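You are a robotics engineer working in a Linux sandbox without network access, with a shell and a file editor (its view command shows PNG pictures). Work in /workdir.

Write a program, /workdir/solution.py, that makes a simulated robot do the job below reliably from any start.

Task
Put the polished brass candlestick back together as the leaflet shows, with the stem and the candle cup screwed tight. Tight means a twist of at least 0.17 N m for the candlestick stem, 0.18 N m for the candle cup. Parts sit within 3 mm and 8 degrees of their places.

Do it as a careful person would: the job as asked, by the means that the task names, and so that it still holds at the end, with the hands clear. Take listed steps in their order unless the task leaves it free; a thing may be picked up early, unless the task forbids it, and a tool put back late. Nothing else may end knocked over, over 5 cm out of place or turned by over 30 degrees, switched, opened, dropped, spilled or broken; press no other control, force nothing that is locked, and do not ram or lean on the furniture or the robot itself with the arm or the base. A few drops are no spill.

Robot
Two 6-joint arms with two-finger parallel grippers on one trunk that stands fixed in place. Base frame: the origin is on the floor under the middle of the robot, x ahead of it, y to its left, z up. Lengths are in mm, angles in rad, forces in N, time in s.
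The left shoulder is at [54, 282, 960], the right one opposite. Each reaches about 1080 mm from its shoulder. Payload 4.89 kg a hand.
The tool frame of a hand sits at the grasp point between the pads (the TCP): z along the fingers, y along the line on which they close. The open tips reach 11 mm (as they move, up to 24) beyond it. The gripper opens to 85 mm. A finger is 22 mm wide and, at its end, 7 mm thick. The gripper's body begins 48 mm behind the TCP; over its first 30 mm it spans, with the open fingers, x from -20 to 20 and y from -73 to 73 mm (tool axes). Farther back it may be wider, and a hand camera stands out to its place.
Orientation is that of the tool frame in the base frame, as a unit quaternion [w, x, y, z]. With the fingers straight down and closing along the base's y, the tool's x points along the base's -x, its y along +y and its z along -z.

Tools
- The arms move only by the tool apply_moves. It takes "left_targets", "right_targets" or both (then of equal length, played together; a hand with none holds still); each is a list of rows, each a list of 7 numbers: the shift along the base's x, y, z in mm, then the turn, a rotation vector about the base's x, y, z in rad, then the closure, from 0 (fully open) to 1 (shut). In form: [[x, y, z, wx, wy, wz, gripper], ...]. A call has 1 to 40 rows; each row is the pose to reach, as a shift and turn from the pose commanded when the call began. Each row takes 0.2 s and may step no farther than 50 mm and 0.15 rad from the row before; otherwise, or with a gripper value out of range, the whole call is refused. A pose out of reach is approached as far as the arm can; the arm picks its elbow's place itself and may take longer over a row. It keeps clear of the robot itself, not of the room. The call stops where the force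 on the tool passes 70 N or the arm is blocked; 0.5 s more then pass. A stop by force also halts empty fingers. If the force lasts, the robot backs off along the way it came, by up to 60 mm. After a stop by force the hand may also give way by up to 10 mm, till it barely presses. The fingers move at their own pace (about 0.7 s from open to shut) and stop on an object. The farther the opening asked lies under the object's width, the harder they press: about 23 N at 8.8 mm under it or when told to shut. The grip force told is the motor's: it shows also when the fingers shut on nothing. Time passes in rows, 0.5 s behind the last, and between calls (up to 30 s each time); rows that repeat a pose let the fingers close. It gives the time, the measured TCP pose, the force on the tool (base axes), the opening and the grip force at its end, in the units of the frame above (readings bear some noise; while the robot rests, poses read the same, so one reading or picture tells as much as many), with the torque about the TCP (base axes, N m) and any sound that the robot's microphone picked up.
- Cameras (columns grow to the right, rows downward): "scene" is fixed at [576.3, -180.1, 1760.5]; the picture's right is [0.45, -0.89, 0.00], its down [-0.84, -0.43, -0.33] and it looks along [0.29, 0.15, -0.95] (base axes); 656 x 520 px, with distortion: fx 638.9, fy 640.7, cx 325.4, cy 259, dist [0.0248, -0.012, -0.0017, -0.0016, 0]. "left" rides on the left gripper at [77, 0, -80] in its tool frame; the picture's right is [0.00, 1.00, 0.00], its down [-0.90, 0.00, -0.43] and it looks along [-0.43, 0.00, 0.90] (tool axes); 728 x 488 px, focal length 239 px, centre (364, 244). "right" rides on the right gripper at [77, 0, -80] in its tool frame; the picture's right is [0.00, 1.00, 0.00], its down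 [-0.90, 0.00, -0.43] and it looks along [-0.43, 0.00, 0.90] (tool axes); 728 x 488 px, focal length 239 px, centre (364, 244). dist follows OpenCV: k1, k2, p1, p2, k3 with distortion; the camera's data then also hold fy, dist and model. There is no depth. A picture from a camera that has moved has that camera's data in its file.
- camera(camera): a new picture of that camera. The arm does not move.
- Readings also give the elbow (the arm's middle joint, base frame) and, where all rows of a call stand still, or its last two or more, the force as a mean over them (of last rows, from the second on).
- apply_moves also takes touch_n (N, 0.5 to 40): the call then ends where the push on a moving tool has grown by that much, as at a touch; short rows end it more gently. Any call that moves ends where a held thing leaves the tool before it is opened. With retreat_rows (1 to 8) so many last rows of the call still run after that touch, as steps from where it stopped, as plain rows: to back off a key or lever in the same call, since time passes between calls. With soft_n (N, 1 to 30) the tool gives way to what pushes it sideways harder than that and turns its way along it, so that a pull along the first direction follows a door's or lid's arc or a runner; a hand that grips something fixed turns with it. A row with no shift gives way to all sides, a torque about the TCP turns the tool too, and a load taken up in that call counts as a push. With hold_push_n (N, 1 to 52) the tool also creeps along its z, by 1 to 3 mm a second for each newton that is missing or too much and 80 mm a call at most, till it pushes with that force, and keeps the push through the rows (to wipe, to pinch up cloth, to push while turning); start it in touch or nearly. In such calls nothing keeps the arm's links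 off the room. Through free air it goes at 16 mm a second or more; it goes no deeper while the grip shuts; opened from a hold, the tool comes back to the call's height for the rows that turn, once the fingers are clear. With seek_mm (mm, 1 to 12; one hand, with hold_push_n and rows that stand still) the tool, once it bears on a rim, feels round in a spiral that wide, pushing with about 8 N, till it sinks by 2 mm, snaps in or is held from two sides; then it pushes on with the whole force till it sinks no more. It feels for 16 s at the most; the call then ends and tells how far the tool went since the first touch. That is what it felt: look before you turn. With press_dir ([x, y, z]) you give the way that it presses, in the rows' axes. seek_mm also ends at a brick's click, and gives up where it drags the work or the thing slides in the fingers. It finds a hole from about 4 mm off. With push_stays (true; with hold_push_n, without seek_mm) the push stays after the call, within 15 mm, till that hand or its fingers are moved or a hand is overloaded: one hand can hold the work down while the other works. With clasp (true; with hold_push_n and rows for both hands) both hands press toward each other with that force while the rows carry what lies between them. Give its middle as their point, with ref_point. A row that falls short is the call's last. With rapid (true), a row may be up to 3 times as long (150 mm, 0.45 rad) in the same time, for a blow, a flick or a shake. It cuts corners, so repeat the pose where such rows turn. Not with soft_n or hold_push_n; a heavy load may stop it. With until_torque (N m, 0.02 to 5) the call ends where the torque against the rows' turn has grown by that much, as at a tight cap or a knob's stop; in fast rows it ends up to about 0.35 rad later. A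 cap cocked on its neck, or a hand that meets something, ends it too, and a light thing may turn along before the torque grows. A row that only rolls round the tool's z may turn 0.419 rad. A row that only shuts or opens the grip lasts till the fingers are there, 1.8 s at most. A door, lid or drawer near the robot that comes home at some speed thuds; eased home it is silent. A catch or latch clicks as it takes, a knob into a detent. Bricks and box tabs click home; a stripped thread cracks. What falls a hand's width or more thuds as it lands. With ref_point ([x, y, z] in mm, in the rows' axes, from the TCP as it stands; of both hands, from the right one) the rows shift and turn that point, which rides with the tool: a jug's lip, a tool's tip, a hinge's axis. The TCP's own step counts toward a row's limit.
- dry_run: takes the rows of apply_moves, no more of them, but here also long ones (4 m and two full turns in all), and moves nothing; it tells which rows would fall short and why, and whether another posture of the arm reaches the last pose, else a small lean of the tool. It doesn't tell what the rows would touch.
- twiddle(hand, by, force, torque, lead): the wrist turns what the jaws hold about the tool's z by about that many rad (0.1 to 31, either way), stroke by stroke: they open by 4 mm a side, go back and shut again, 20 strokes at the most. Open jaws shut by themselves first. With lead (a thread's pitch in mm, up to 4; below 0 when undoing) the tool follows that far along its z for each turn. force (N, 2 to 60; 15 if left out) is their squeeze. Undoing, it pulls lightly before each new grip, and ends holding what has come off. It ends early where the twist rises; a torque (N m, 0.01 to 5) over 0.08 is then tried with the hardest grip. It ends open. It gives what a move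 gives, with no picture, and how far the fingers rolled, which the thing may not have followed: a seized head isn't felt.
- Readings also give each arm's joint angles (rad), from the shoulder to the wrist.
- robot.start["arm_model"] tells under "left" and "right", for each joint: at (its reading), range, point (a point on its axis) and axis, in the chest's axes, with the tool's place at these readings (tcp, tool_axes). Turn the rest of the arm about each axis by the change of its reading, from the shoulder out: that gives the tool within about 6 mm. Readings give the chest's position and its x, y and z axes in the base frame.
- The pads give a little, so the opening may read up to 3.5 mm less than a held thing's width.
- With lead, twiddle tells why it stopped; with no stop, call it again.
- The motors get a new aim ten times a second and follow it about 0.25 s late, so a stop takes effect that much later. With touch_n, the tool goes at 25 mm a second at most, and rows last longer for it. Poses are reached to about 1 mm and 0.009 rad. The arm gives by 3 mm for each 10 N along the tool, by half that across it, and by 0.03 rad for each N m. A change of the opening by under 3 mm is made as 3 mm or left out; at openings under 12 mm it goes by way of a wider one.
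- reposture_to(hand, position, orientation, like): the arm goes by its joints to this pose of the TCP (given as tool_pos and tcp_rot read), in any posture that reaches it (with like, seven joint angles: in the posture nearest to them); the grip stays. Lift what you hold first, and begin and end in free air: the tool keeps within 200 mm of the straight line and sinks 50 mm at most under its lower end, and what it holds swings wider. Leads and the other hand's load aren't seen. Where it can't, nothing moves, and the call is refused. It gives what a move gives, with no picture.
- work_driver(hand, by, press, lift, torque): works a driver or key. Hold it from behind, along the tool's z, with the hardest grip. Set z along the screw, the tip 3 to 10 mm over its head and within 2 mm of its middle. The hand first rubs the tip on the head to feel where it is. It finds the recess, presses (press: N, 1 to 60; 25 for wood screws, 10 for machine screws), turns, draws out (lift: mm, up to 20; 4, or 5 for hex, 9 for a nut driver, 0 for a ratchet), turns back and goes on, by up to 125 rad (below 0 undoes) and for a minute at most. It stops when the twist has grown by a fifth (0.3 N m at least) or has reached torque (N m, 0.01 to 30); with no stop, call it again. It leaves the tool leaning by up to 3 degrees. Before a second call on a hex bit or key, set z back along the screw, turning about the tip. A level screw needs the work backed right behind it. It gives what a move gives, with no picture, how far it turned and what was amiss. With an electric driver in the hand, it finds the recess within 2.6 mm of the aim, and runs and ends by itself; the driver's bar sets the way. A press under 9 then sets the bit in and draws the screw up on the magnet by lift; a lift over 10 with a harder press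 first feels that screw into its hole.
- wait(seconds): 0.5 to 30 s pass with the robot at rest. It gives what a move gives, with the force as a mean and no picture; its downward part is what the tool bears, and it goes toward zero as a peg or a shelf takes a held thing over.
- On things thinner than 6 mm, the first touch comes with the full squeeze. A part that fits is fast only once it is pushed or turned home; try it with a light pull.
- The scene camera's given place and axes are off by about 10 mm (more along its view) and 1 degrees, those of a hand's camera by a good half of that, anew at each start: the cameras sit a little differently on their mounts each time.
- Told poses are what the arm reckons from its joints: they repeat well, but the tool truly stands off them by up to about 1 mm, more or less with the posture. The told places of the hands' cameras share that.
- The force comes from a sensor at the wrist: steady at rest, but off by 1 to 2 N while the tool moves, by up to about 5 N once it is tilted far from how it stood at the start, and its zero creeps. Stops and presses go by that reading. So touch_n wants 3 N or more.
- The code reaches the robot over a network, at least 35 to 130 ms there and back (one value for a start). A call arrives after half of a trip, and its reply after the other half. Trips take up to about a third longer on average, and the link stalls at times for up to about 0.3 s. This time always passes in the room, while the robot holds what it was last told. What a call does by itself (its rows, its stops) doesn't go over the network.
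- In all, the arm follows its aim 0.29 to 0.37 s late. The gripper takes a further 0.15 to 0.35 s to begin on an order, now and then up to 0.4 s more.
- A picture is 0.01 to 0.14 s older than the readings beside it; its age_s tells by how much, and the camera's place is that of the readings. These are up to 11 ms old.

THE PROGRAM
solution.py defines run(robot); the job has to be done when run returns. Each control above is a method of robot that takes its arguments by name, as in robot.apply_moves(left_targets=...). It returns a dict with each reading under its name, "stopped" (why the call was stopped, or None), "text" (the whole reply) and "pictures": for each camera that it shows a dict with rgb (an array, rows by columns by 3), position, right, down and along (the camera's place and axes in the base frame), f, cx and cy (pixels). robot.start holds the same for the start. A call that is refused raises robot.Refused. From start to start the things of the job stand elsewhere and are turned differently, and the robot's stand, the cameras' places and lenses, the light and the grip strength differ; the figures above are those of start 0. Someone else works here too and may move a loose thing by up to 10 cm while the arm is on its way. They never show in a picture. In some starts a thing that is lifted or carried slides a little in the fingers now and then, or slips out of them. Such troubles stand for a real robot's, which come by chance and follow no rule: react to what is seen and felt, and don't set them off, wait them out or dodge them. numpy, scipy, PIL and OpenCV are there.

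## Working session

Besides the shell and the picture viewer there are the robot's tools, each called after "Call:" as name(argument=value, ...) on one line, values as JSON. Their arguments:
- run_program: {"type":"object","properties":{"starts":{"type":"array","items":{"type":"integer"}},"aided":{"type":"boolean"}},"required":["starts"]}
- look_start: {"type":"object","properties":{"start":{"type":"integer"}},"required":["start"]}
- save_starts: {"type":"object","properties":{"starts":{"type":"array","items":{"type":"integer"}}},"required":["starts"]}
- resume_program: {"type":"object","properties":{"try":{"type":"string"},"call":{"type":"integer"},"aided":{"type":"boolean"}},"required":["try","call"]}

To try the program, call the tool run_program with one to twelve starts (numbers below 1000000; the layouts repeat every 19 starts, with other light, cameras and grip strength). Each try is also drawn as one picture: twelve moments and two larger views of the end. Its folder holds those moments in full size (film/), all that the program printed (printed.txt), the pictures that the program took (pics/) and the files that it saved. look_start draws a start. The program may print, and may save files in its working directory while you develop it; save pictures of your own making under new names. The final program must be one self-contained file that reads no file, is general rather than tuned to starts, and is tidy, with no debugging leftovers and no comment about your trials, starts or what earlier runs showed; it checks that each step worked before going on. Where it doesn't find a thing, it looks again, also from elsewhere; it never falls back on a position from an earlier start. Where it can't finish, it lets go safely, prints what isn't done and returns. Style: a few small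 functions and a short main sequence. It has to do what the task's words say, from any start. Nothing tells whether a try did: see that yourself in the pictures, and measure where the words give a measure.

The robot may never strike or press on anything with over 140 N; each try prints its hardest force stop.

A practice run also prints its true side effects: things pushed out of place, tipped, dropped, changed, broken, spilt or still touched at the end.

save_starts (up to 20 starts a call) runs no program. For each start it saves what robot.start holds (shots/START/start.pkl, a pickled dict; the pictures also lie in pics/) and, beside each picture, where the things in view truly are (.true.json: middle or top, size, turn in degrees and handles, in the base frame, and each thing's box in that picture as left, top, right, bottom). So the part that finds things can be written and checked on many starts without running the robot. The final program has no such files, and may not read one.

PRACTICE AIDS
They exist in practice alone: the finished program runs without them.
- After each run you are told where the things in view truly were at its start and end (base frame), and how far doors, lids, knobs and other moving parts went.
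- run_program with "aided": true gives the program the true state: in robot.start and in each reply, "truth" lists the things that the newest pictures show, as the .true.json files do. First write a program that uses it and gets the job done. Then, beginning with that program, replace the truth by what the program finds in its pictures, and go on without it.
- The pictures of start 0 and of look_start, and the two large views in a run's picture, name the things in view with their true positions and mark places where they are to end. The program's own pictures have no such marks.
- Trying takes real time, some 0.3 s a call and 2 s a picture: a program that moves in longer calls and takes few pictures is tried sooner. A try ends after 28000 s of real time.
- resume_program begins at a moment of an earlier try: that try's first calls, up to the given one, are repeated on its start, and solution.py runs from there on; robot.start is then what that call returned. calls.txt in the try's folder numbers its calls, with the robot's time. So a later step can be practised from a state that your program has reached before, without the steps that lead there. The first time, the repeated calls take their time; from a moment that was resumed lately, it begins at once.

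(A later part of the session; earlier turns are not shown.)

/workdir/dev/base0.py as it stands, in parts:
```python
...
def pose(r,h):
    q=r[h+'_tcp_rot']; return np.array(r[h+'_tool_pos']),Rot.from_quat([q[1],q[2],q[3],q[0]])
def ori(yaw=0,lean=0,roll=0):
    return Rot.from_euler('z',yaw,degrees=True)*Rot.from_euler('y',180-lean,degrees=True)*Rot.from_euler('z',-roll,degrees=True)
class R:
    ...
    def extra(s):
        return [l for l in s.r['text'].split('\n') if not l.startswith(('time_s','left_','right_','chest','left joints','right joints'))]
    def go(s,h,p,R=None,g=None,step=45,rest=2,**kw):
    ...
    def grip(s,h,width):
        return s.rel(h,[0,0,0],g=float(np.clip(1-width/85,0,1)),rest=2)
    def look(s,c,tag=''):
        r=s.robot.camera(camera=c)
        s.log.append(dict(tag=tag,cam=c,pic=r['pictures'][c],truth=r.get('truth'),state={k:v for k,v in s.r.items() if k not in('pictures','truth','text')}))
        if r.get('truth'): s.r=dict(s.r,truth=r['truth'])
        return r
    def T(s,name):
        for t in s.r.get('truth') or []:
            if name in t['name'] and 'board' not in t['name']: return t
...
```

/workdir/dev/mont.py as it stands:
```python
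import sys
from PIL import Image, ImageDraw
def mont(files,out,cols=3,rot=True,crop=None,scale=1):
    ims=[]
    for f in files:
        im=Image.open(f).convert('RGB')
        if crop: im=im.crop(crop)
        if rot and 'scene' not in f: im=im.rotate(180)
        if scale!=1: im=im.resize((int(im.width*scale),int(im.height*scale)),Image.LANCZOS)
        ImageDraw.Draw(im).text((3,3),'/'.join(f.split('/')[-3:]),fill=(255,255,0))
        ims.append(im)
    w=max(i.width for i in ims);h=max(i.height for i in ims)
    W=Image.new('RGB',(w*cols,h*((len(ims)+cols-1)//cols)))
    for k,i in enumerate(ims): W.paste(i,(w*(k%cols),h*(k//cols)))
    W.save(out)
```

Call:
resume_program(try="runs/008_start13", call=110, aided=true)

```text
start 13: the program ran to its end; ended at 477 s after 44 calls; force stops 0; side effects: none; picture: runs/009_start13/film.png
truly, at the start (base frame, mm): candlestick foot middle [744.0, -35.0, 771.0], turned 120.0 degrees; lotus collar middle [695.0, 342.0, 754.0], turned -122.0 degrees; screen bracket middle [638.0, -297.0, 760.0], turned -77.0 degrees; drip pan middle [613.0, 348.0, 753.0], turned 105.0 degrees; altar candle middle [778.0, 206.0, 790.0], turned -84.0 degrees; butterfly screen middle [751.0, -335.0, 804.0], turned -90.0 degrees; candlestick stem middle [767.0, 315.0, 799.0], turned -84.0 degrees; candle cup middle [703.0, -357.0, 765.0], turned -84.0 degrees; second candlestick board middle [694.0, -335.0, 753.0], turned -90.0 degrees; first candlestick board middle [711.0, 269.0, 750.0], turned -84.0 degrees
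truly, at the end (base frame, mm): candlestick foot middle [744.0, -35.0, 771.0], turned 120.0 degrees; lotus collar middle [744.0, -35.0, 786.0], turned -123.0 degrees; screen bracket middle [763.0, -38.0, 879.0], turned -98.0 degrees; drip pan middle [744.0, -35.0, 886.0], turned 96.0 degrees; altar candle middle [744.0, -36.0, 942.0], turned -81.0 degrees; butterfly screen middle [789.0, -42.0, 927.0], turned -98.0 degrees; candlestick stem middle [744.0, -35.0, 843.0], turned -101.0 degrees; candle cup middle [744.0, -35.0, 902.0], turned -106.0 degrees; first candlestick board middle [711.0, 269.0, 750.0], turned -84.0 degrees; candlestick leaflet middle [1016.0, -10.0, 873.0], turned -88.0 degrees; second candlestick board middle [689.0, -335.0, 753.0], turned -90.0 degrees
.1, 0.3, -0.4] M [-0.05, -0.01, -0.02] w 44.9 0.0 t 444.1 []
   T altar ([744.0, -36.0, 942.0], -81.0, 0, [899.0, 984.0])
go [ 748. -335.  851.] err [0.  0.1 0.2] 0.37 r [748.0, -334.9, 851.2] None F [-0.7, 0.4, 0.9] M [-0.06, -0.1, 0.0] w 30.0 0.1 t 456.5 []
rel [0. 0. 0.] {} r [748.1, -334.8, 851.4] None F [-0.2, 0.2, 1.4] M [-0.03, -0.08, 0.0] w 2.9 17.6 t 458.7 []
   T butterfly ([748.0, -335.0, 805.0], -90.0, 1, [747.0, 862.0])
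rel [ 0.  0. 40.] {} r [747.9, -334.8, 890.9] None F [-0.2, -0.2, 0.3] M [0.02, -0.04, -0.01] w 2.9 17.2 t 460.3 []
go [ 748. -335. 1030.] err [-0.3  0.3  0.2] 0.00 r [747.7, -334.7, 1030.2] None F [-0.6, 0.2, 0.4] M [-0.04, -0.08, -0.01] w 2.9 17.1 t 462.3 []
   T butterfly ([748.0, -335.0, 983.0], -90.0, 1, [926.0, 1041.0])
   T bracket ([763.0, -38.0, 879.0], -98.0, 0, [867.0, 891.0])
go [ 789.1  -41.3 1030. ] err [ 0.1 -0.3 -0.3] 0.26 r [789.2, -41.6, 1029.7] None F [-0.4, -0.3, 0.3] M [0.04, -0.07, -0.01] w 2.9 17.9 t 465.0 []
go [674.  85. 980.] err [ 0.   0.6 -0.3] 0.28 l [674.0, 85.6, 979.7] None F [-0.1, 0.4, -1.7] M [-0.11, -0.07, -0.03] w 44.4 0.1 t 467.8 []
go [789.1 -41.3 999. ] err [ 0.1 -0.1 -0.2] 0.00 r [789.2, -41.4, 998.8] None F [-0.3, -0.2, 0.5] M [0.01, -0.05, 0.0] w 2.9 17.9 t 469.2 []
   T butterfly ([790.0, -42.0, 952.0], -98.0, 1, [895.0, 1009.0])
rel [  0.   0. -30.] {'touch_n': 5} r [789.2, -41.2, 974.3] stopped in row 15 (right hand): the force on the tool changed by as much as was asked; the commanded pose now lies on the row's line, as far along as the tool got F [-0.9, -0.2, 2.1] M [0.0, -0.07, 0.01] w 2.9 17.7 t 473.2 ["stopped in row 15 (right hand): the force on the tool changed by as much as was asked; the commanded pose now lies on the row's line, as far along as the tool got"]
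   T butterfly ([789.0, -41.0, 927.0], -98.0, 1, [870.0, 985.0])
   T bracket ([763.0, -38.0, 879.0], -98.0, 0, [867.0, 891.0])
rel [0. 0. 0.] {} r [789.2, -41.1, 974.3] None F [-0.6, 0.0, 1.2] M [-0.02, -0.07, 0.0] w 16.1 0.0 t 475.1 []
   T butterfly ([789.0, -42.0, 927.0], -98.0, 0, [871.0, 984.0])
   T altar ([744.0, -36.0, 942.0], -81.0, 0, [899.0, 984.0])
rel [ 0.  0. 60.] {} r [789.2, -41.0, 1034.3] None F [-0.7, 0.1, 0.9] M [-0.04, -0.1, -0.01] w 16.1 0.1 t 476.5 []
   T butterfly ([789.0, -42.0, 927.0], -98.0, 0, [871.0, 984.0])
   T bracket ([763.0, -38.0, 879.0], -98.0, 0, [867.0, 891.0])
   T altar ([744.0, -36.0, 942.0], -81.0, 0, [899.0, 984.0])
   T cup ([744.0, -35.0, 902.0], -106.0, 0, [885.0, 919.0])
```

```bash
cd /workdir; cat runs/009_start13/printed.txt | sed 's/stopped in row.*got F/STOP F/; s/\["stop.*//' | cut -c1-260| head -20; cd dev; python3 -c "
from mont import *
import glob
F=sorted(glob.glob('../runs/009_start13/pics/*.png'))
F=F[-14:]
mont([F[i] for i in (0,3,4,5,7,8,9,10,11,12,13)],'/tmp/a.png',4,crop=(200,170,528,488),scale=1.5)"
```

```text
[0.346, 0.768, 0.0, 1.056, 1.819, 1.587, 2.606]
twiddle r [743.4, -35.4, 924.6] the twist at the wrist rose to the torque asked for F [-0.5, 0.2, 1.0] M [-0.03, -0.08, 0.01] w 46.1 0.0 t 409.8 ['fingers rolled: 7.505', 'strokes: 5', 'stopped: the twist at the wrist rose to the torque asked for']
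   T cup ([744.0, -35.0, 902.0], -106.0, 0, [885.0, 919.0])
   T pan ([744.0, -35.0, 886.0], 96.0, 0, [881.0, 892.0])
   T bracket ([763.0, -38.0, 879.0], -98.0, 0, [867.0, 891.0])
   T stem ([744.0, -35.0, 843.0], -101.0, 0, [792.0, 894.0])
   T foot ([744.0, -35.0, 771.0], 120.0, 0, [740.0, 802.0])
[0.344, 0.761, 0.0, 1.073, 1.843, 1.583, -0.143]
rel [ 0.  0. 60.] {} r [743.4, -35.8, 984.7] None F [-0.8, -0.1, 1.0] M [0.0, -0.12, -0.01] w 46.1 0.0 t 411.1 []
go [ 650 -300 1000] err [ 0.  -0.2 -0.1] 0.28 r [650.0, -300.2, 999.9] None F [-0.4, 0.0, 0.7] M [-0.01, -0.04, 0.0] w 84.7 0.0 t 413.9 []
   T altar ([778.0, 206.0, 791.0], -84.0, 1, [748.0, 833.0])
   T altar ([778.0, 205.0, 973.0], -82.0, 1, [930.0, 1016.0])
go [744. -35. 994.] err [-0.2 -0.4  0.1] 0.41 l [743.8, -35.4, 994.1] None F [-0.1, 0.1, -0.4] M [-0.03, -0.02, -0.01] w 19.7 22.2 t 432.8 []
   T altar ([743.0, -36.0, 967.0], -82.0, 0, [924.0, 1009.0])
rel [  0.   0. -30.] {'touch_n': 5} l [744.2, -35.3, 969.0] STOP F [0.5, 0.0, 0.5] M [0.0, 0.05, 0.0] w 19.7 21.3 t 437.0 
   T altar ([744.0, -36.0, 942.0], -82.0, 0, [899.0, 984.0])
rel [0. 0. 0.] {'hold_push_n': 10} l [744.2, -35.5, 968.9] None F [-0.3, 0.4, 9.0] M [0.07, 0.13, 0.0] w 19.7 21.8 t 439.7 []
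   T altar ([744.0, -36.0, 942.0], -82.0, 0, [899.0, 984.0])
rel [0. 0. 3.] {} l [744.3, -35.5, 968.9] None F [-0.1, 0.2, 3.9] M [0.03, 0.04, 0.01] w 19.7 21.2 t 440.9 []
rel [0. 0. 0.] {} l [744.3, -35.5, 966.9] None F [0.4, 0.1, 0.3] M [-0.01, 0.05, 0.01] w 44.9 0.1 t 442.7 []
```

View /tmp/a.png

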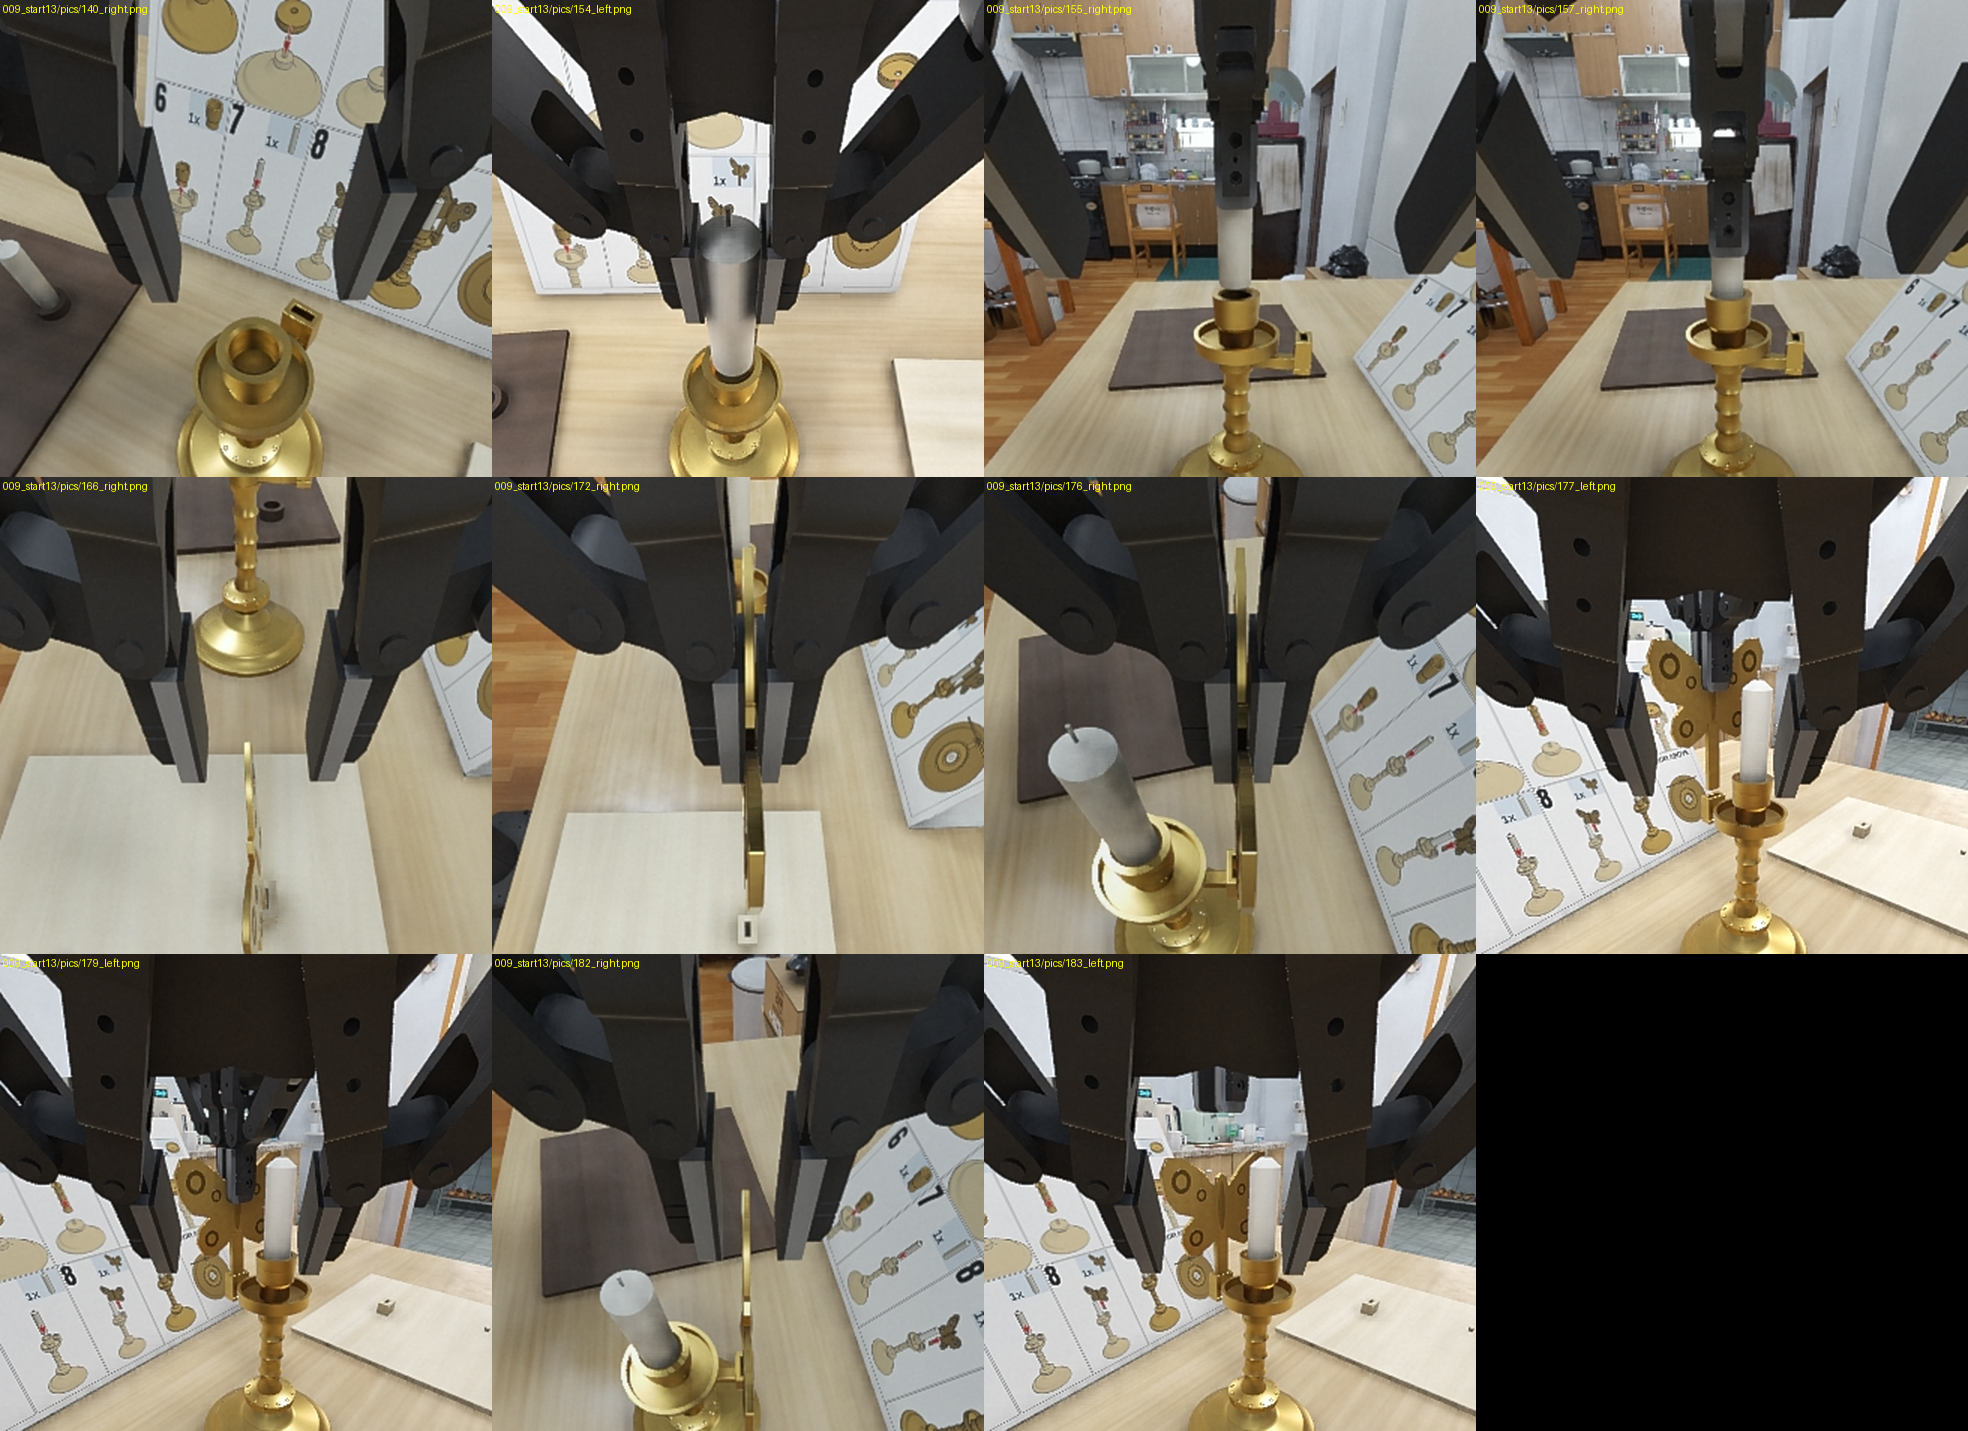

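```bash
cd /workdir; cat dev/base0.py > solution.py; cat >> solution.py <<'E'
def run(robot):
    b=R(robot); b.quiet=True
    for h,n,z,w,yaw in [('left','collar',771.7,46,0),('left','stem',813,24,0),('right','bracket',775,23,None),('left','pan',769.3,58,0),('right','cup',786,31,0),('left','altar',818,20,0)]:
        s=1 if h=='left' else -1
        b.go(h,[680,s*280,980],ori(0),g=0); b.look(h)
        t=b.T(n)
        if t is None or t['tilt']>3 or np.hypot(t['centre'][0]-60,t['centre'][1]-s*420)>885: print('skip',n); continue
        others=[np.array(b.T(k)['centre'][:2]) for k in ('stem','altar','butterfly') if k!=n and b.T(k)]
        if min([np.linalg.norm(o-t['centre'][:2]) for o in others]+[999])<85: print('skip near',n); continue
        off=np.zeros(2)
        if yaw is None:
            yaw=(t['yaw']+90+90)%180-90; a=np.radians(t['yaw']+90); off=-20.5*np.array([np.cos(a),np.sin(a)])
        for k in range(3):
            c=np.array(b.T(n)['centre'][:2])+off
            b.go(h,[*c,[920,z+40,z][k]],ori(yaw),g=1-(w+20)/85)
        b.grip(h,0)
        def rel():
            t=b.T(n); p,_=pose(b.r,h)
            return (t and ([int(round(x)) for x in np.array(t['centre'])-p],t['tilt']),b.r[h+'_grip_width'],b.r[h+'_finger_force'])
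        out=[rel()]
        for p in ([*c,z+30],[*c,950],[700,0,950],[700,0,940],[700,0,930],[700,0,950],[*c,950],[*c,z+20]):
            b.go(h,p,ori(yaw)); out.append(rel())
            if b.extra(): print('   !!',n,np.round(p),b.extra(),out[-1],b.r['time_s'])
            if b.r[h+'_grip_width']<w-8: break
        ch=[(i,o) for i,o in enumerate(out) if i==0 or not o[0] or not out[i-1][0] or np.abs(np.array(o[0][0])-out[i-1][0][0]).max()>1 or abs(o[0][1]-out[i-1][0][1])>1]
        print(n,ch, b.r['time_s'])
        if b.r[h+'_grip_width']>w-8: b.rel(h,[0,0,-24],n=6,touch_n=4)
        b.grip(h,w+16); b.rel(h,[0,0,130],n=3)
        b.go(h,[600,s*330,1000],ori(0))
E
```

```text
(no output)
```

Call:
run_program(starts=[1,2,3,5,6,7,8,9,10,11,14,16], aided=true)

```text
start 1: the program ran to its end; ended at 121 s after 76 calls; force stops 0; side effects: none; picture: runs/010_start1/film.png
truly, at the start (base frame, mm): candlestick foot middle [747.0, -4.0, 771.0], turned 63.0 degrees; lotus collar middle [719.0, 224.0, 754.0], turned -44.0 degrees; screen bracket middle [710.0, -306.0, 760.0], turned -23.0 degrees; drip pan middle [597.0, 382.0, 753.0], turned 171.0 degrees; altar candle middle [784.0, 240.0, 790.0], turned -94.0 degrees; butterfly screen middle [758.0, -291.0, 804.0], turned -89.0 degrees; candlestick stem middle [791.0, 350.0, 799.0], turned -94.0 degrees; candle cup middle [620.0, -406.0, 765.0], turned 119.0 degrees; second candlestick board middle [701.0, -292.0, 753.0], turned -89.0 degrees; first candlestick board middle [728.0, 314.0, 750.0], turned -94.0 degrees
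truly, at the end (base frame, mm): candlestick foot middle [747.0, -4.0, 771.0], turned 63.0 degrees; lotus collar middle [719.0, 224.0, 754.0], turned -44.0 degrees; screen bracket middle [710.0, -306.0, 760.0], turned -23.0 degrees; drip pan middle [597.0, 382.0, 753.0], turned 178.0 degrees; altar candle middle [783.0, 240.0, 790.0], turned -94.0 degrees; butterfly screen middle [758.0, -291.0, 804.0], turned -89.0 degrees; candlestick stem middle [792.0, 350.0, 799.0], turned -105.0 degrees; candle cup middle [620.0, -407.0, 765.0], turned 118.0 degrees; second candlestick board middle [701.0, -292.0, 753.0], turned -89.0 degrees; first candlestick board middle [728.0, 314.0, 750.0], turned -94.0 degrees
skip near collar
stem [(0, (([0, 0, -14], 0), 23.0, 35.2)), (1, (([0, 0, -43], 1), 23.8, 34.6)), (8, (([-1, -1, -41], 0), 23.0, 35.0))] 24.2
skip near bracket
pan [(0, (([-1, 0, -17], 0), 57.7, 35.3))] 55.5
cup [(0, (([0, 0, -21], 1), 30.4, 34.9))] 85.4
altar [(0, (([0, 0, -28], 0), 19.9, 34.3))] 113.5

start 2: the program ran to its end; ended at 127 s after 76 calls; force stops 0; side effects: none; picture: runs/010_start2/film.png
truly, at the start (base frame, mm): candlestick foot middle [857.0, 38.0, 771.0], turned 124.0 degrees; lotus collar middle [775.0, 309.0, 754.0], turned -21.0 degrees; screen bracket middle [777.0, -364.0, 760.0], turned -58.0 degrees; drip pan middle [762.0, 412.0, 753.0], turned 56.0 degrees; altar candle middle [876.0, 280.0, 790.0], turned -81.0 degrees; butterfly screen middle [826.0, -295.0, 804.0], turned -87.0 degrees; candlestick stem middle [859.0, 389.0, 799.0], turned -81.0 degrees; candle cup middle [770.0, -293.0, 765.0], turned 125.0 degrees; first candlestick board middle [806.0, 340.0, 750.0], turned -81.0 degrees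; second candlestick board middle [769.0, -298.0, 753.0], turned -87.0 degrees
truly, at the end (base frame, mm): candlestick foot middle [857.0, 38.0, 771.0], turned 124.0 degrees; lotus collar middle [776.0, 309.0, 754.0], turned -21.0 degrees; screen bracket middle [777.0, -364.0, 760.0], turned -58.0 degrees; drip pan middle [762.0, 412.0, 753.0], turned 56.0 degrees; altar candle middle [877.0, 279.0, 790.0], turned -81.0 degrees; butterfly screen middle [826.0, -295.0, 804.0], turned -87.0 degrees; candlestick stem middle [860.0, 388.0, 799.0], turned -80.0 degrees; candle cup middle [770.0, -293.0, 765.0], turned 125.0 degrees; second candlestick board middle [769.0, -298.0, 753.0], turned -87.0 degrees; first candlestick board middle [806.0, 340.0, 750.0], turned -81.0 degrees
collar [(0, (([0, 0, -18], 0), 46.0, 29.1))] 23.1
stem [(0, (([0, 0, -14], 0), 22.8, 29.0))] 53.9
skip near bracket
pan [(0, (([0, 0, -15], 0), 57.2, 28.5))] 87.6
skip near cup
altar [(0, (([0, 1, -27], 1), 19.6, 28.3))] 119.0

start 3: the program ran to its end; ended at 157 s after 92 calls; force stops 0; side effects: none; picture: runs/010_start3/film.png
truly, at the start (base frame, mm): candlestick foot middle [839.0, 88.0, 771.0], turned 141.0 degrees; lotus collar middle [784.0, 504.0, 754.0], turned -140.0 degrees; screen bracket middle [820.0, -341.0, 760.0], turned 110.0 degrees; drip pan middle [655.0, 262.0, 751.0], turned -30.0 degrees; altar candle middle [874.0, 298.0, 790.0], turned -98.0 degrees; butterfly screen middle [850.0, -249.0, 804.0], turned -79.0 degrees; candlestick stem middle [890.0, 406.0, 799.0], turned -98.0 degrees; candle cup middle [731.0, -374.0, 765.0], turned 166.0 degrees; first candlestick board middle [825.0, 376.0, 750.0], turned -98.0 degrees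; second candlestick board middle [795.0, -260.0, 753.0], turned -79.0 degrees
truly, at the end (base frame, mm): candlestick foot middle [839.0, 88.0, 771.0], turned 141.0 degrees; lotus collar middle [784.0, 504.0, 754.0], turned -144.0 degrees; screen bracket middle [820.0, -341.0, 760.0], turned 111.0 degrees; drip pan middle [655.0, 262.0, 751.0], turned -30.0 degrees; altar candle middle [874.0, 298.0, 790.0], turned -101.0 degrees; butterfly screen middle [850.0, -249.0, 804.0], turned -79.0 degrees; candlestick stem middle [891.0, 407.0, 799.0], turned -100.0 degrees; candle cup middle [731.0, -374.0, 765.0], turned 166.0 degrees; second candlestick board middle [795.0, -260.0, 753.0], turned -79.0 degrees; first candlestick board middle [825.0, 376.0, 750.0], turned -98.0 degrees
collar [(0, (([-1, -1, -18], 0), 44.4, 38.0)), (3, (([-1, 0, -22], 0), 43.6, 36.3))] 25.9
stem [(0, (([0, 0, -14], 1), 22.8, 38.6))] 56.9
bracket [(0, (([-20, -7, -15], 0), 22.8, 38.2)), (3, (([-20, -8, -16], 5), 22.8, 37.8))] 88.4
skip pan
cup [(0, (([0, 0, -22], 0), 29.6, 38.7))] 120.5
altar [(0, (([0, 0, -27], 0), 19.6, 38.9))] 149.7

start 5: the program ran to its end; ended at 124 s after 76 calls; force stops 0; side effects: none; picture: runs/010_start5/film.png
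truly, at the start (base frame, mm): candlestick foot middle [730.0, -111.0, 771.0], turned -14.0 degrees; lotus collar middle [848.0, 320.0, 754.0], turned 27.0 degrees; screen bracket middle [642.0, -408.0, 760.0], turned 73.0 degrees; drip pan middle [717.0, 268.0, 753.0], turned -114.0 degrees; altar candle middle [777.0, 161.0, 790.0], turned -97.0 degrees; butterfly screen middle [728.0, -407.0, 804.0], turned -85.0 degrees; candlestick stem middle [790.0, 270.0, 799.0], turned -97.0 degrees; candle cup middle [634.0, -470.0, 765.0], turned -174.0 degrees; second candlestick board middle [672.0, -411.0, 753.0], turned -85.0 degrees; first candlestick board middle [725.0, 237.0, 750.0], turned -97.0 degrees
truly, at the end (base frame, mm): candlestick foot middle [730.0, -111.0, 771.0], turned -14.0 degrees; lotus collar middle [848.0, 320.0, 754.0], turned 27.0 degrees; screen bracket middle [642.0, -408.0, 760.0], turned 75.0 degrees; drip pan middle [717.0, 268.0, 753.0], turned -114.0 degrees; altar candle middle [778.0, 161.0, 790.0], turned -97.0 degrees; butterfly screen middle [728.0, -407.0, 804.0], turned -85.0 degrees; candlestick stem middle [790.0, 269.0, 799.0], turned -104.0 degrees; candle cup middle [633.0, -469.0, 765.0], turned -165.0 degrees; second candlestick board middle [672.0, -411.0, 753.0], turned -85.0 degrees; first candlestick board middle [725.0, 237.0, 750.0], turned -97.0 degrees
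skip near collar
stem [(0, (([0, 0, -14], 0), 23.2, 25.4))] 23.9
bracket [(0, (([-20, 6, -15], 0), 22.8, 24.4))] 55.5
skip near pan
cup [(0, (([-1, 0, -21], 1), 30.4, 24.6))] 88.9
altar [(0, (([0, 0, -27], 0), 19.6, 25.2))] 116.8

start 6: the program ran to its end; ended at 124 s after 76 calls; force stops 0; side effects: none; picture: runs/010_start6/film.png
truly, at the start (base frame, mm): candlestick foot middle [717.0, -35.0, 771.0], turned 28.0 degrees; lotus collar middle [761.0, 343.0, 754.0], turned 98.0 degrees; screen bracket middle [656.0, -441.0, 760.0], turned 30.0 degrees; drip pan middle [552.0, 186.0, 753.0], turned -24.0 degrees; altar candle middle [743.0, 165.0, 790.0], turned -92.0 degrees; butterfly screen middle [708.0, -415.0, 804.0], turned -84.0 degrees; candlestick stem middle [746.0, 275.0, 799.0], turned -92.0 degrees; candle cup middle [689.0, -529.0, 765.0], turned 29.0 degrees; second candlestick board middle [652.0, -422.0, 753.0], turned -84.0 degrees; first candlestick board middle [685.0, 237.0, 750.0], turned -92.0 degrees
truly, at the end (base frame, mm): candlestick foot middle [717.0, -35.0, 771.0], turned 28.0 degrees; lotus collar middle [761.0, 344.0, 754.0], turned 98.0 degrees; screen bracket middle [656.0, -441.0, 760.0], turned 30.0 degrees; drip pan middle [552.0, 186.0, 753.0], turned -26.0 degrees; altar candle middle [742.0, 166.0, 790.0], turned -98.0 degrees; butterfly screen middle [708.0, -415.0, 804.0], turned -84.0 degrees; candlestick stem middle [745.0, 275.0, 799.0], turned -105.0 degrees; candle cup middle [689.0, -528.0, 765.0], turned 23.0 degrees; second candlestick board middle [652.0, -422.0, 753.0], turned -84.0 degrees; first candlestick board middle [685.0, 237.0, 750.0], turned -92.0 degrees
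skip near collar
stem [(0, (([1, 0, -14], 0), 23.2, 30.8)), (1, (([-2, 0, -45], 0), 23.5, 30.8)), (8, (([0, 1, -42], 0), 23.2, 30.6))] 24.0
skip near bracket
pan [(0, (([0, 0, -16], 0), 56.8, 30.6)), (1, (([0, 0, -11], 1), 56.3, 29.1)), (3, (([0, 0, -8], 0), 56.0, 29.6)), (8, (([0, 1, -6], 1), 56.0, 28.8))] 55.0
cup [(0, (([0, 0, -21], 0), 30.4, 30.9))] 87.7
altar [(0, (([-1, 0, -27], 1), 20.0, 31.1))] 116.8

start 7: the program ran to its end; ended at 144 s after 90 calls; force stops 0; side effects: none; picture: runs/010_start7/film.png
truly, at the start (base frame, mm): candlestick foot middle [874.0, -193.0, 771.0], turned 117.0 degrees; lotus collar middle [760.0, 106.0, 754.0], turned 132.0 degrees; screen bracket middle [770.0, -422.0, 760.0], turned -2.0 degrees; drip pan middle [788.0, 280.0, 753.0], turned 134.0 degrees; altar candle middle [869.0, 137.0, 790.0], turned -96.0 degrees; butterfly screen middle [832.0, -448.0, 804.0], turned -84.0 degrees; candlestick stem middle [880.0, 247.0, 799.0], turned -96.0 degrees; candle cup middle [719.0, -554.0, 765.0], turned 166.0 degrees; second candlestick board middle [776.0, -454.0, 753.0], turned -84.0 degrees; first candlestick board middle [816.0, 213.0, 750.0], turned -96.0 degrees
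truly, at the end (base frame, mm): candlestick foot middle [874.0, -193.0, 771.0], turned 117.0 degrees; lotus collar middle [761.0, 106.0, 754.0], turned 137.0 degrees; screen bracket middle [770.0, -422.0, 760.0], turned -2.0 degrees; drip pan middle [788.0, 281.0, 753.0], turned 133.0 degrees; altar candle middle [869.0, 137.0, 790.0], turned -96.0 degrees; butterfly screen middle [832.0, -448.0, 804.0], turned -84.0 degrees; candlestick stem middle [880.0, 247.0, 799.0], turned -106.0 degrees; candle cup middle [718.0, -553.0, 765.0], turned 166.0 degrees; second candlestick board middle [776.0, -454.0, 753.0], turned -84.0 degrees; first candlestick board middle [816.0, 214.0, 750.0], turned -96.0 degrees
collar [(0, (([0, 0, -18], 0), 45.6, 29.6))] 21.1
stem [(0, (([0, -1, -14], 1), 23.1, 29.9)), (1, (([0, 0, -45], 1), 23.1, 29.6)), (7, (([1, -2, -62], 1), 7.1, 30.1))] 48.3
skip near bracket
pan [(0, (([0, 0, -16], 0), 57.1, 29.8))] 77.5
cup [(0, (([0, 0, -21], 0), 29.6, 29.8))] 108.8
altar [(0, (([0, -1, -27], 0), 19.9, 29.9))] 136.8

start 8: the program ran to its end; ended at 126 s after 76 calls; force stops 0; side effects: none; picture: runs/010_start8/film.png
truly, at the start (base frame, mm): candlestick foot middle [680.0, -22.0, 771.0], turned 157.0 degrees; lotus collar middle [829.0, 301.0, 754.0], turned 28.0 degrees; screen bracket middle [666.0, -397.0, 760.0], turned -142.0 degrees; drip pan middle [585.0, 195.0, 753.0], turned 91.0 degrees; altar candle middle [771.0, 179.0, 790.0], turned -91.0 degrees; butterfly screen middle [753.0, -280.0, 804.0], turned -94.0 degrees; candlestick stem middle [773.0, 289.0, 799.0], turned -91.0 degrees; candle cup middle [701.0, -271.0, 765.0], turned -108.0 degrees; second candlestick board middle [697.0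, -276.0, 753.0], turned -94.0 degrees; first candlestick board middle [713.0, 250.0, 750.0], turned -91.0 degrees
truly, at the end (base frame, mm): candlestick foot middle [680.0, -22.0, 771.0], turned 157.0 degrees; lotus collar middle [829.0, 301.0, 754.0], turned 28.0 degrees; screen bracket middle [666.0, -397.0, 760.0], turned -142.0 degrees; drip pan middle [585.0, 195.0, 753.0], turned 91.0 degrees; altar candle middle [771.0, 180.0, 790.0], turned -91.0 degrees; butterfly screen middle [753.0, -280.0, 804.0], turned -94.0 degrees; candlestick stem middle [774.0, 289.0, 799.0], turned -96.0 degrees; candle cup middle [701.0, -271.0, 765.0], turned -108.0 degrees; second candlestick board middle [697.0, -276.0, 753.0], turned -94.0 degrees; first candlestick board middle [713.0, 250.0, 750.0], turned -91.0 degrees
skip near collar
stem [(0, (([1, 1, -14], 1), 23.1, 37.1))] 24.2
bracket [(0, (([13, -17, -16], 0), 22.8, 37.2)), (3, (([13, -16, -16], 2), 22.8, 36.8)), (8, (([13, -16, -18], 6), 22.8, 36.7))] 56.7
pan [(0, (([1, 1, -16], 0), 57.6, 37.0))] 87.4
skip near cup
altar [(0, (([0, 1, -27], 1), 20.1, 37.0))] 118.5

start 9: the program ran to its end; ended at 190 s after 108 calls; force stops 0; side effects: none; picture: runs/010_start9/film.png
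truly, at the start (base frame, mm): candlestick foot middle [848.0, 105.0, 771.0], turned 14.0 degrees; lotus collar middle [694.0, 477.0, 754.0], turned 16.0 degrees; screen bracket middle [730.0, -175.0, 760.0], turned -90.0 degrees; drip pan middle [664.0, 384.0, 753.0], turned -136.0 degrees; altar candle middle [865.0, 292.0, 790.0], turned -91.0 degrees; butterfly screen middle [857.0, -245.0, 804.0], turned -90.0 degrees; candlestick stem middle [866.0, 402.0, 799.0], turned -91.0 degrees; candle cup middle [722.0, -249.0, 765.0], turned 142.0 degrees; first candlestick board middle [805.0, 362.0, 750.0], turned -91.0 degrees; second candlestick board middle [800.0, -245.0, 753.0], turned -90.0 degrees
truly, at the end (base frame, mm): candlestick foot middle [848.0, 105.0, 771.0], turned 14.0 degrees; lotus collar middle [694.0, 477.0, 754.0], turned 15.0 degrees; screen bracket middle [730.0, -174.0, 760.0], turned -90.0 degrees; drip pan middle [665.0, 383.0, 753.0], turned -136.0 degrees; altar candle middle [864.0, 291.0, 790.0], turned -91.0 degrees; butterfly screen middle [857.0, -245.0, 804.0], turned -90.0 degrees; candlestick stem middle [866.0, 402.0, 799.0], turned -91.0 degrees; candle cup middle [722.0, -249.0, 765.0], turned 142.0 degrees; first candlestick board middle [805.0, 362.0, 750.0], turned -91.0 degrees; second candlestick board middle [800.0, -245.0, 753.0], turned -90.0 degrees
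collar [(0, (([0, 0, -18], 0), 46.1, 40.3))] 25.6
stem [(0, (([0, 0, -14], 0), 23.2, 40.6))] 57.6
bracket [(0, (([21, 0, -15], 0), 22.8, 40.9))] 87.9
pan [(0, (([0, -1, -17], 0), 57.5, 40.2))] 120.6
cup [(0, (([0, 1, -21], 0), 30.4, 41.2))] 150.4
altar [(0, (([-1, 0, -27], 1), 20.0, 40.6))] 181.6

start 10: the program ran to its end; ended at 147 s after 92 calls; force stops 0; side effects: none; picture: runs/010_start10/film.png
truly, at the start (base frame, mm): candlestick foot middle [670.0, -32.0, 771.0], turned 161.0 degrees; lotus collar middle [629.0, 398.0, 754.0], turned 91.0 degrees; screen bracket middle [693.0, -430.0, 760.0], turned -128.0 degrees; drip pan middle [644.0, 138.0, 752.0], turned 85.0 degrees; altar candle middle [765.0, 184.0, 790.0], turned -102.0 degrees; butterfly screen middle [743.0, -344.0, 804.0], turned -85.0 degrees; candlestick stem middle [787.0, 292.0, 799.0], turned -102.0 degrees; candle cup middle [654.0, -328.0, 765.0], turned -105.0 degrees; first candlestick board middle [721.0, 265.0, 750.0], turned -102.0 degrees; second candlestick board middle [687.0, -350.0, 753.0], turned -85.0 degrees
truly, at the end (base frame, mm): candlestick foot middle [670.0, -32.0, 771.0], turned 161.0 degrees; lotus collar middle [629.0, 397.0, 754.0], turned 95.0 degrees; screen bracket middle [692.0, -430.0, 760.0], turned -128.0 degrees; drip pan middle [644.0, 138.0, 752.0], turned 85.0 degrees; altar candle middle [766.0, 184.0, 790.0], turned -101.0 degrees; butterfly screen middle [743.0, -345.0, 804.0], turned -85.0 degrees; candlestick stem middle [788.0, 292.0, 799.0], turned -103.0 degrees; candle cup middle [655.0, -327.0, 765.0], turned -105.0 degrees; second candlestick board middle [687.0, -350.0, 753.0], turned -85.0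 degrees; first candlestick board middle [721.0, 265.0, 750.0], turned -102.0 degrees
collar [(0, (([0, -1, -18], 0), 46.0, 32.6))] 22.7
stem [(0, (([1, 0, -14], 1), 22.8, 33.0))] 51.2
bracket [(0, (([16, -12, -15], 0), 22.8, 33.1)), (7, (([16, -13, -16], 3), 22.8, 32.6))] 81.5
skip pan
cup [(0, (([0, 0, -21], 1), 29.7, 33.2))] 112.3
altar [(0, (([0, -1, -26], 0), 19.6, 32.4))] 139.5

start 11: the program ran to its end; ended at 122 s after 76 calls; force stops 0; side effects: none; picture: runs/010_start11/film.png
truly, at the start (base frame, mm): candlestick foot middle [775.0, 29.0, 771.0], turned -154.0 degrees; lotus collar middle [846.0, 339.0, 754.0], turned -166.0 degrees; screen bracket middle [637.0, -364.0, 760.0], turned -155.0 degrees; drip pan middle [676.0, 407.0, 753.0], turned -25.0 degrees; altar candle middle [797.0, 251.0, 790.0], turned -85.0 degrees; butterfly screen middle [748.0, -298.0, 804.0], turned -95.0 degrees; candlestick stem middle [788.0, 361.0, 799.0], turned -85.0 degrees; candle cup middle [706.0, -345.0, 765.0], turned 17.0 degrees; first candlestick board middle [732.0, 316.0, 750.0], turned -85.0 degrees; second candlestick board middle [692.0, -292.0, 753.0], turned -95.0 degrees
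truly, at the end (base frame, mm): candlestick foot middle [775.0, 29.0, 771.0], turned -154.0 degrees; lotus collar middle [846.0, 339.0, 754.0], turned -166.0 degrees; screen bracket middle [637.0, -364.0, 760.0], turned -155.0 degrees; drip pan middle [676.0, 407.0, 753.0], turned -25.0 degrees; altar candle middle [798.0, 251.0, 790.0], turned -85.0 degrees; butterfly screen middle [748.0, -298.0, 804.0], turned -95.0 degrees; candlestick stem middle [788.0, 361.0, 799.0], turned -85.0 degrees; candle cup middle [706.0, -345.0, 765.0], turned 17.0 degrees; second candlestick board middle [692.0, -292.0, 753.0], turned -95.0 degrees; first candlestick board middle [732.0, 316.0, 750.0], turned -85.0 degrees
skip near collar
stem [(0, (([0, 0, -14], 0), 23.1, 39.7))] 23.6
bracket [(0, (([9, -19, -15], 0), 22.8, 40.2))] 54.3
pan [(0, (([0, 0, -16], 0), 56.4, 39.6))] 85.7
skip near cup
altar [(0, (([0, 0, -27], 1), 20.0, 39.7))] 115.1

start 14: the program ran to its end; ended at 153 s after 92 calls; force stops 0; side effects: none; picture: runs/010_start14/film.png
truly, at the start (base frame, mm): candlestick foot middle [808.0, -106.0, 771.0], turned 173.0 degrees; lotus collar middle [879.0, 114.0, 754.0], turned -115.0 degrees; screen bracket middle [677.0, -358.0, 760.0], turned 29.0 degrees; drip pan middle [692.0, 261.0, 753.0], turned -26.0 degrees; altar candle middle [808.0, 81.0, 790.0], turned -99.0 degrees; butterfly screen middle [805.0, -380.0, 804.0], turned -77.0 degrees; candlestick stem middle [825.0, 190.0, 799.0], turned -99.0 degrees; candle cup middle [726.0, -465.0, 765.0], turned 90.0 degrees; second candlestick board middle [750.0, -393.0, 753.0], turned -77.0 degrees; first candlestick board middle [760.0, 159.0, 750.0], turned -99.0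 degrees
truly, at the end (base frame, mm): candlestick foot middle [808.0, -106.0, 771.0], turned 173.0 degrees; lotus collar middle [879.0, 114.0, 754.0], turned -115.0 degrees; screen bracket middle [677.0, -357.0, 760.0], turned 28.0 degrees; drip pan middle [693.0, 261.0, 753.0], turned -26.0 degrees; altar candle middle [808.0, 81.0, 790.0], turned -100.0 degrees; butterfly screen middle [805.0, -381.0, 804.0], turned -77.0 degrees; candlestick stem middle [825.0, 190.0, 799.0], turned -100.0 degrees; candle cup middle [725.0, -465.0, 765.0], turned 89.0 degrees; second candlestick board middle [750.0, -393.0, 753.0], turned -77.0 degrees; first candlestick board middle [760.0, 159.0, 750.0], turned -99.0 degrees
skip near collar
stem [(0, (([-1, 0, -14], 0), 22.8, 23.7))] 23.2
bracket [(0, (([-10, 18, -15], 0), 22.8, 24.0)), (7, (([-10, 19, -17], 6), 22.8, 23.9))] 55.0
pan [(0, (([0, 0, -16], 0), 56.4, 23.7)), (8, (([0, 1, -10], 1), 56.0, 23.1))] 85.6
cup [(0, (([-1, 0, -21], 0), 30.4, 23.6))] 116.8
altar [(0, (([1, 0, -27], 0), 19.6, 23.8)), (2, (([1, 0, -29], 0), 19.6, 23.5))] 145.7

start 16: the program ran to its end; ended at 127 s after 76 calls; force stops 0; side effects: none; picture: runs/010_start16/film.png
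truly, at the start (base frame, mm): candlestick foot middle [765.0, -186.0, 771.0], turned -6.0 degrees; lotus collar middle [655.0, 94.0, 754.0], turned -29.0 degrees; screen bracket middle [726.0, -413.0, 760.0], turned -23.0 degrees; drip pan middle [762.0, 103.0, 753.0], turned -4.0 degrees; altar candle middle [833.0, 38.0, 790.0], turned -80.0 degrees; butterfly screen middle [780.0, -458.0, 804.0], turned -90.0 degrees; candlestick stem middle [815.0, 146.0, 799.0], turned -80.0 degrees; candle cup middle [728.0, -555.0, 765.0], turned -179.0 degrees; first candlestick board middle [762.0, 97.0, 750.0], turned -80.0 degrees; second candlestick board middle [723.0, -458.0, 753.0], turned -90.0 degrees
truly, at the end (base frame, mm): candlestick foot middle [765.0, -186.0, 771.0], turned -6.0 degrees; lotus collar middle [655.0, 94.0, 754.0], turned -33.0 degrees; screen bracket middle [726.0, -413.0, 760.0], turned -23.0 degrees; drip pan middle [762.0, 103.0, 753.0], turned -4.0 degrees; altar candle middle [834.0, 38.0, 790.0], turned -80.0 degrees; butterfly screen middle [780.0, -458.0, 804.0], turned -90.0 degrees; candlestick stem middle [815.0, 146.0, 799.0], turned -80.0 degrees; candle cup middle [728.0, -554.0, 765.0], turned -175.0 degrees; second candlestick board middle [723.0, -458.0, 753.0], turned -90.0 degrees; first candlestick board middle [762.0, 97.0, 750.0], turned -80.0 degrees
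collar [(0, (([0, 0, -18], 0), 44.7, 29.3))] 22.0
stem [(0, (([0, 0, -14], 0), 22.9, 29.3))] 52.0
skip near bracket
skip near pan
cup [(0, (([1, 0, -20], 0), 30.4, 30.6))] 89.5
altar [(0, (([0, 0, -28], 0), 19.5, 29.6))] 119.1
```

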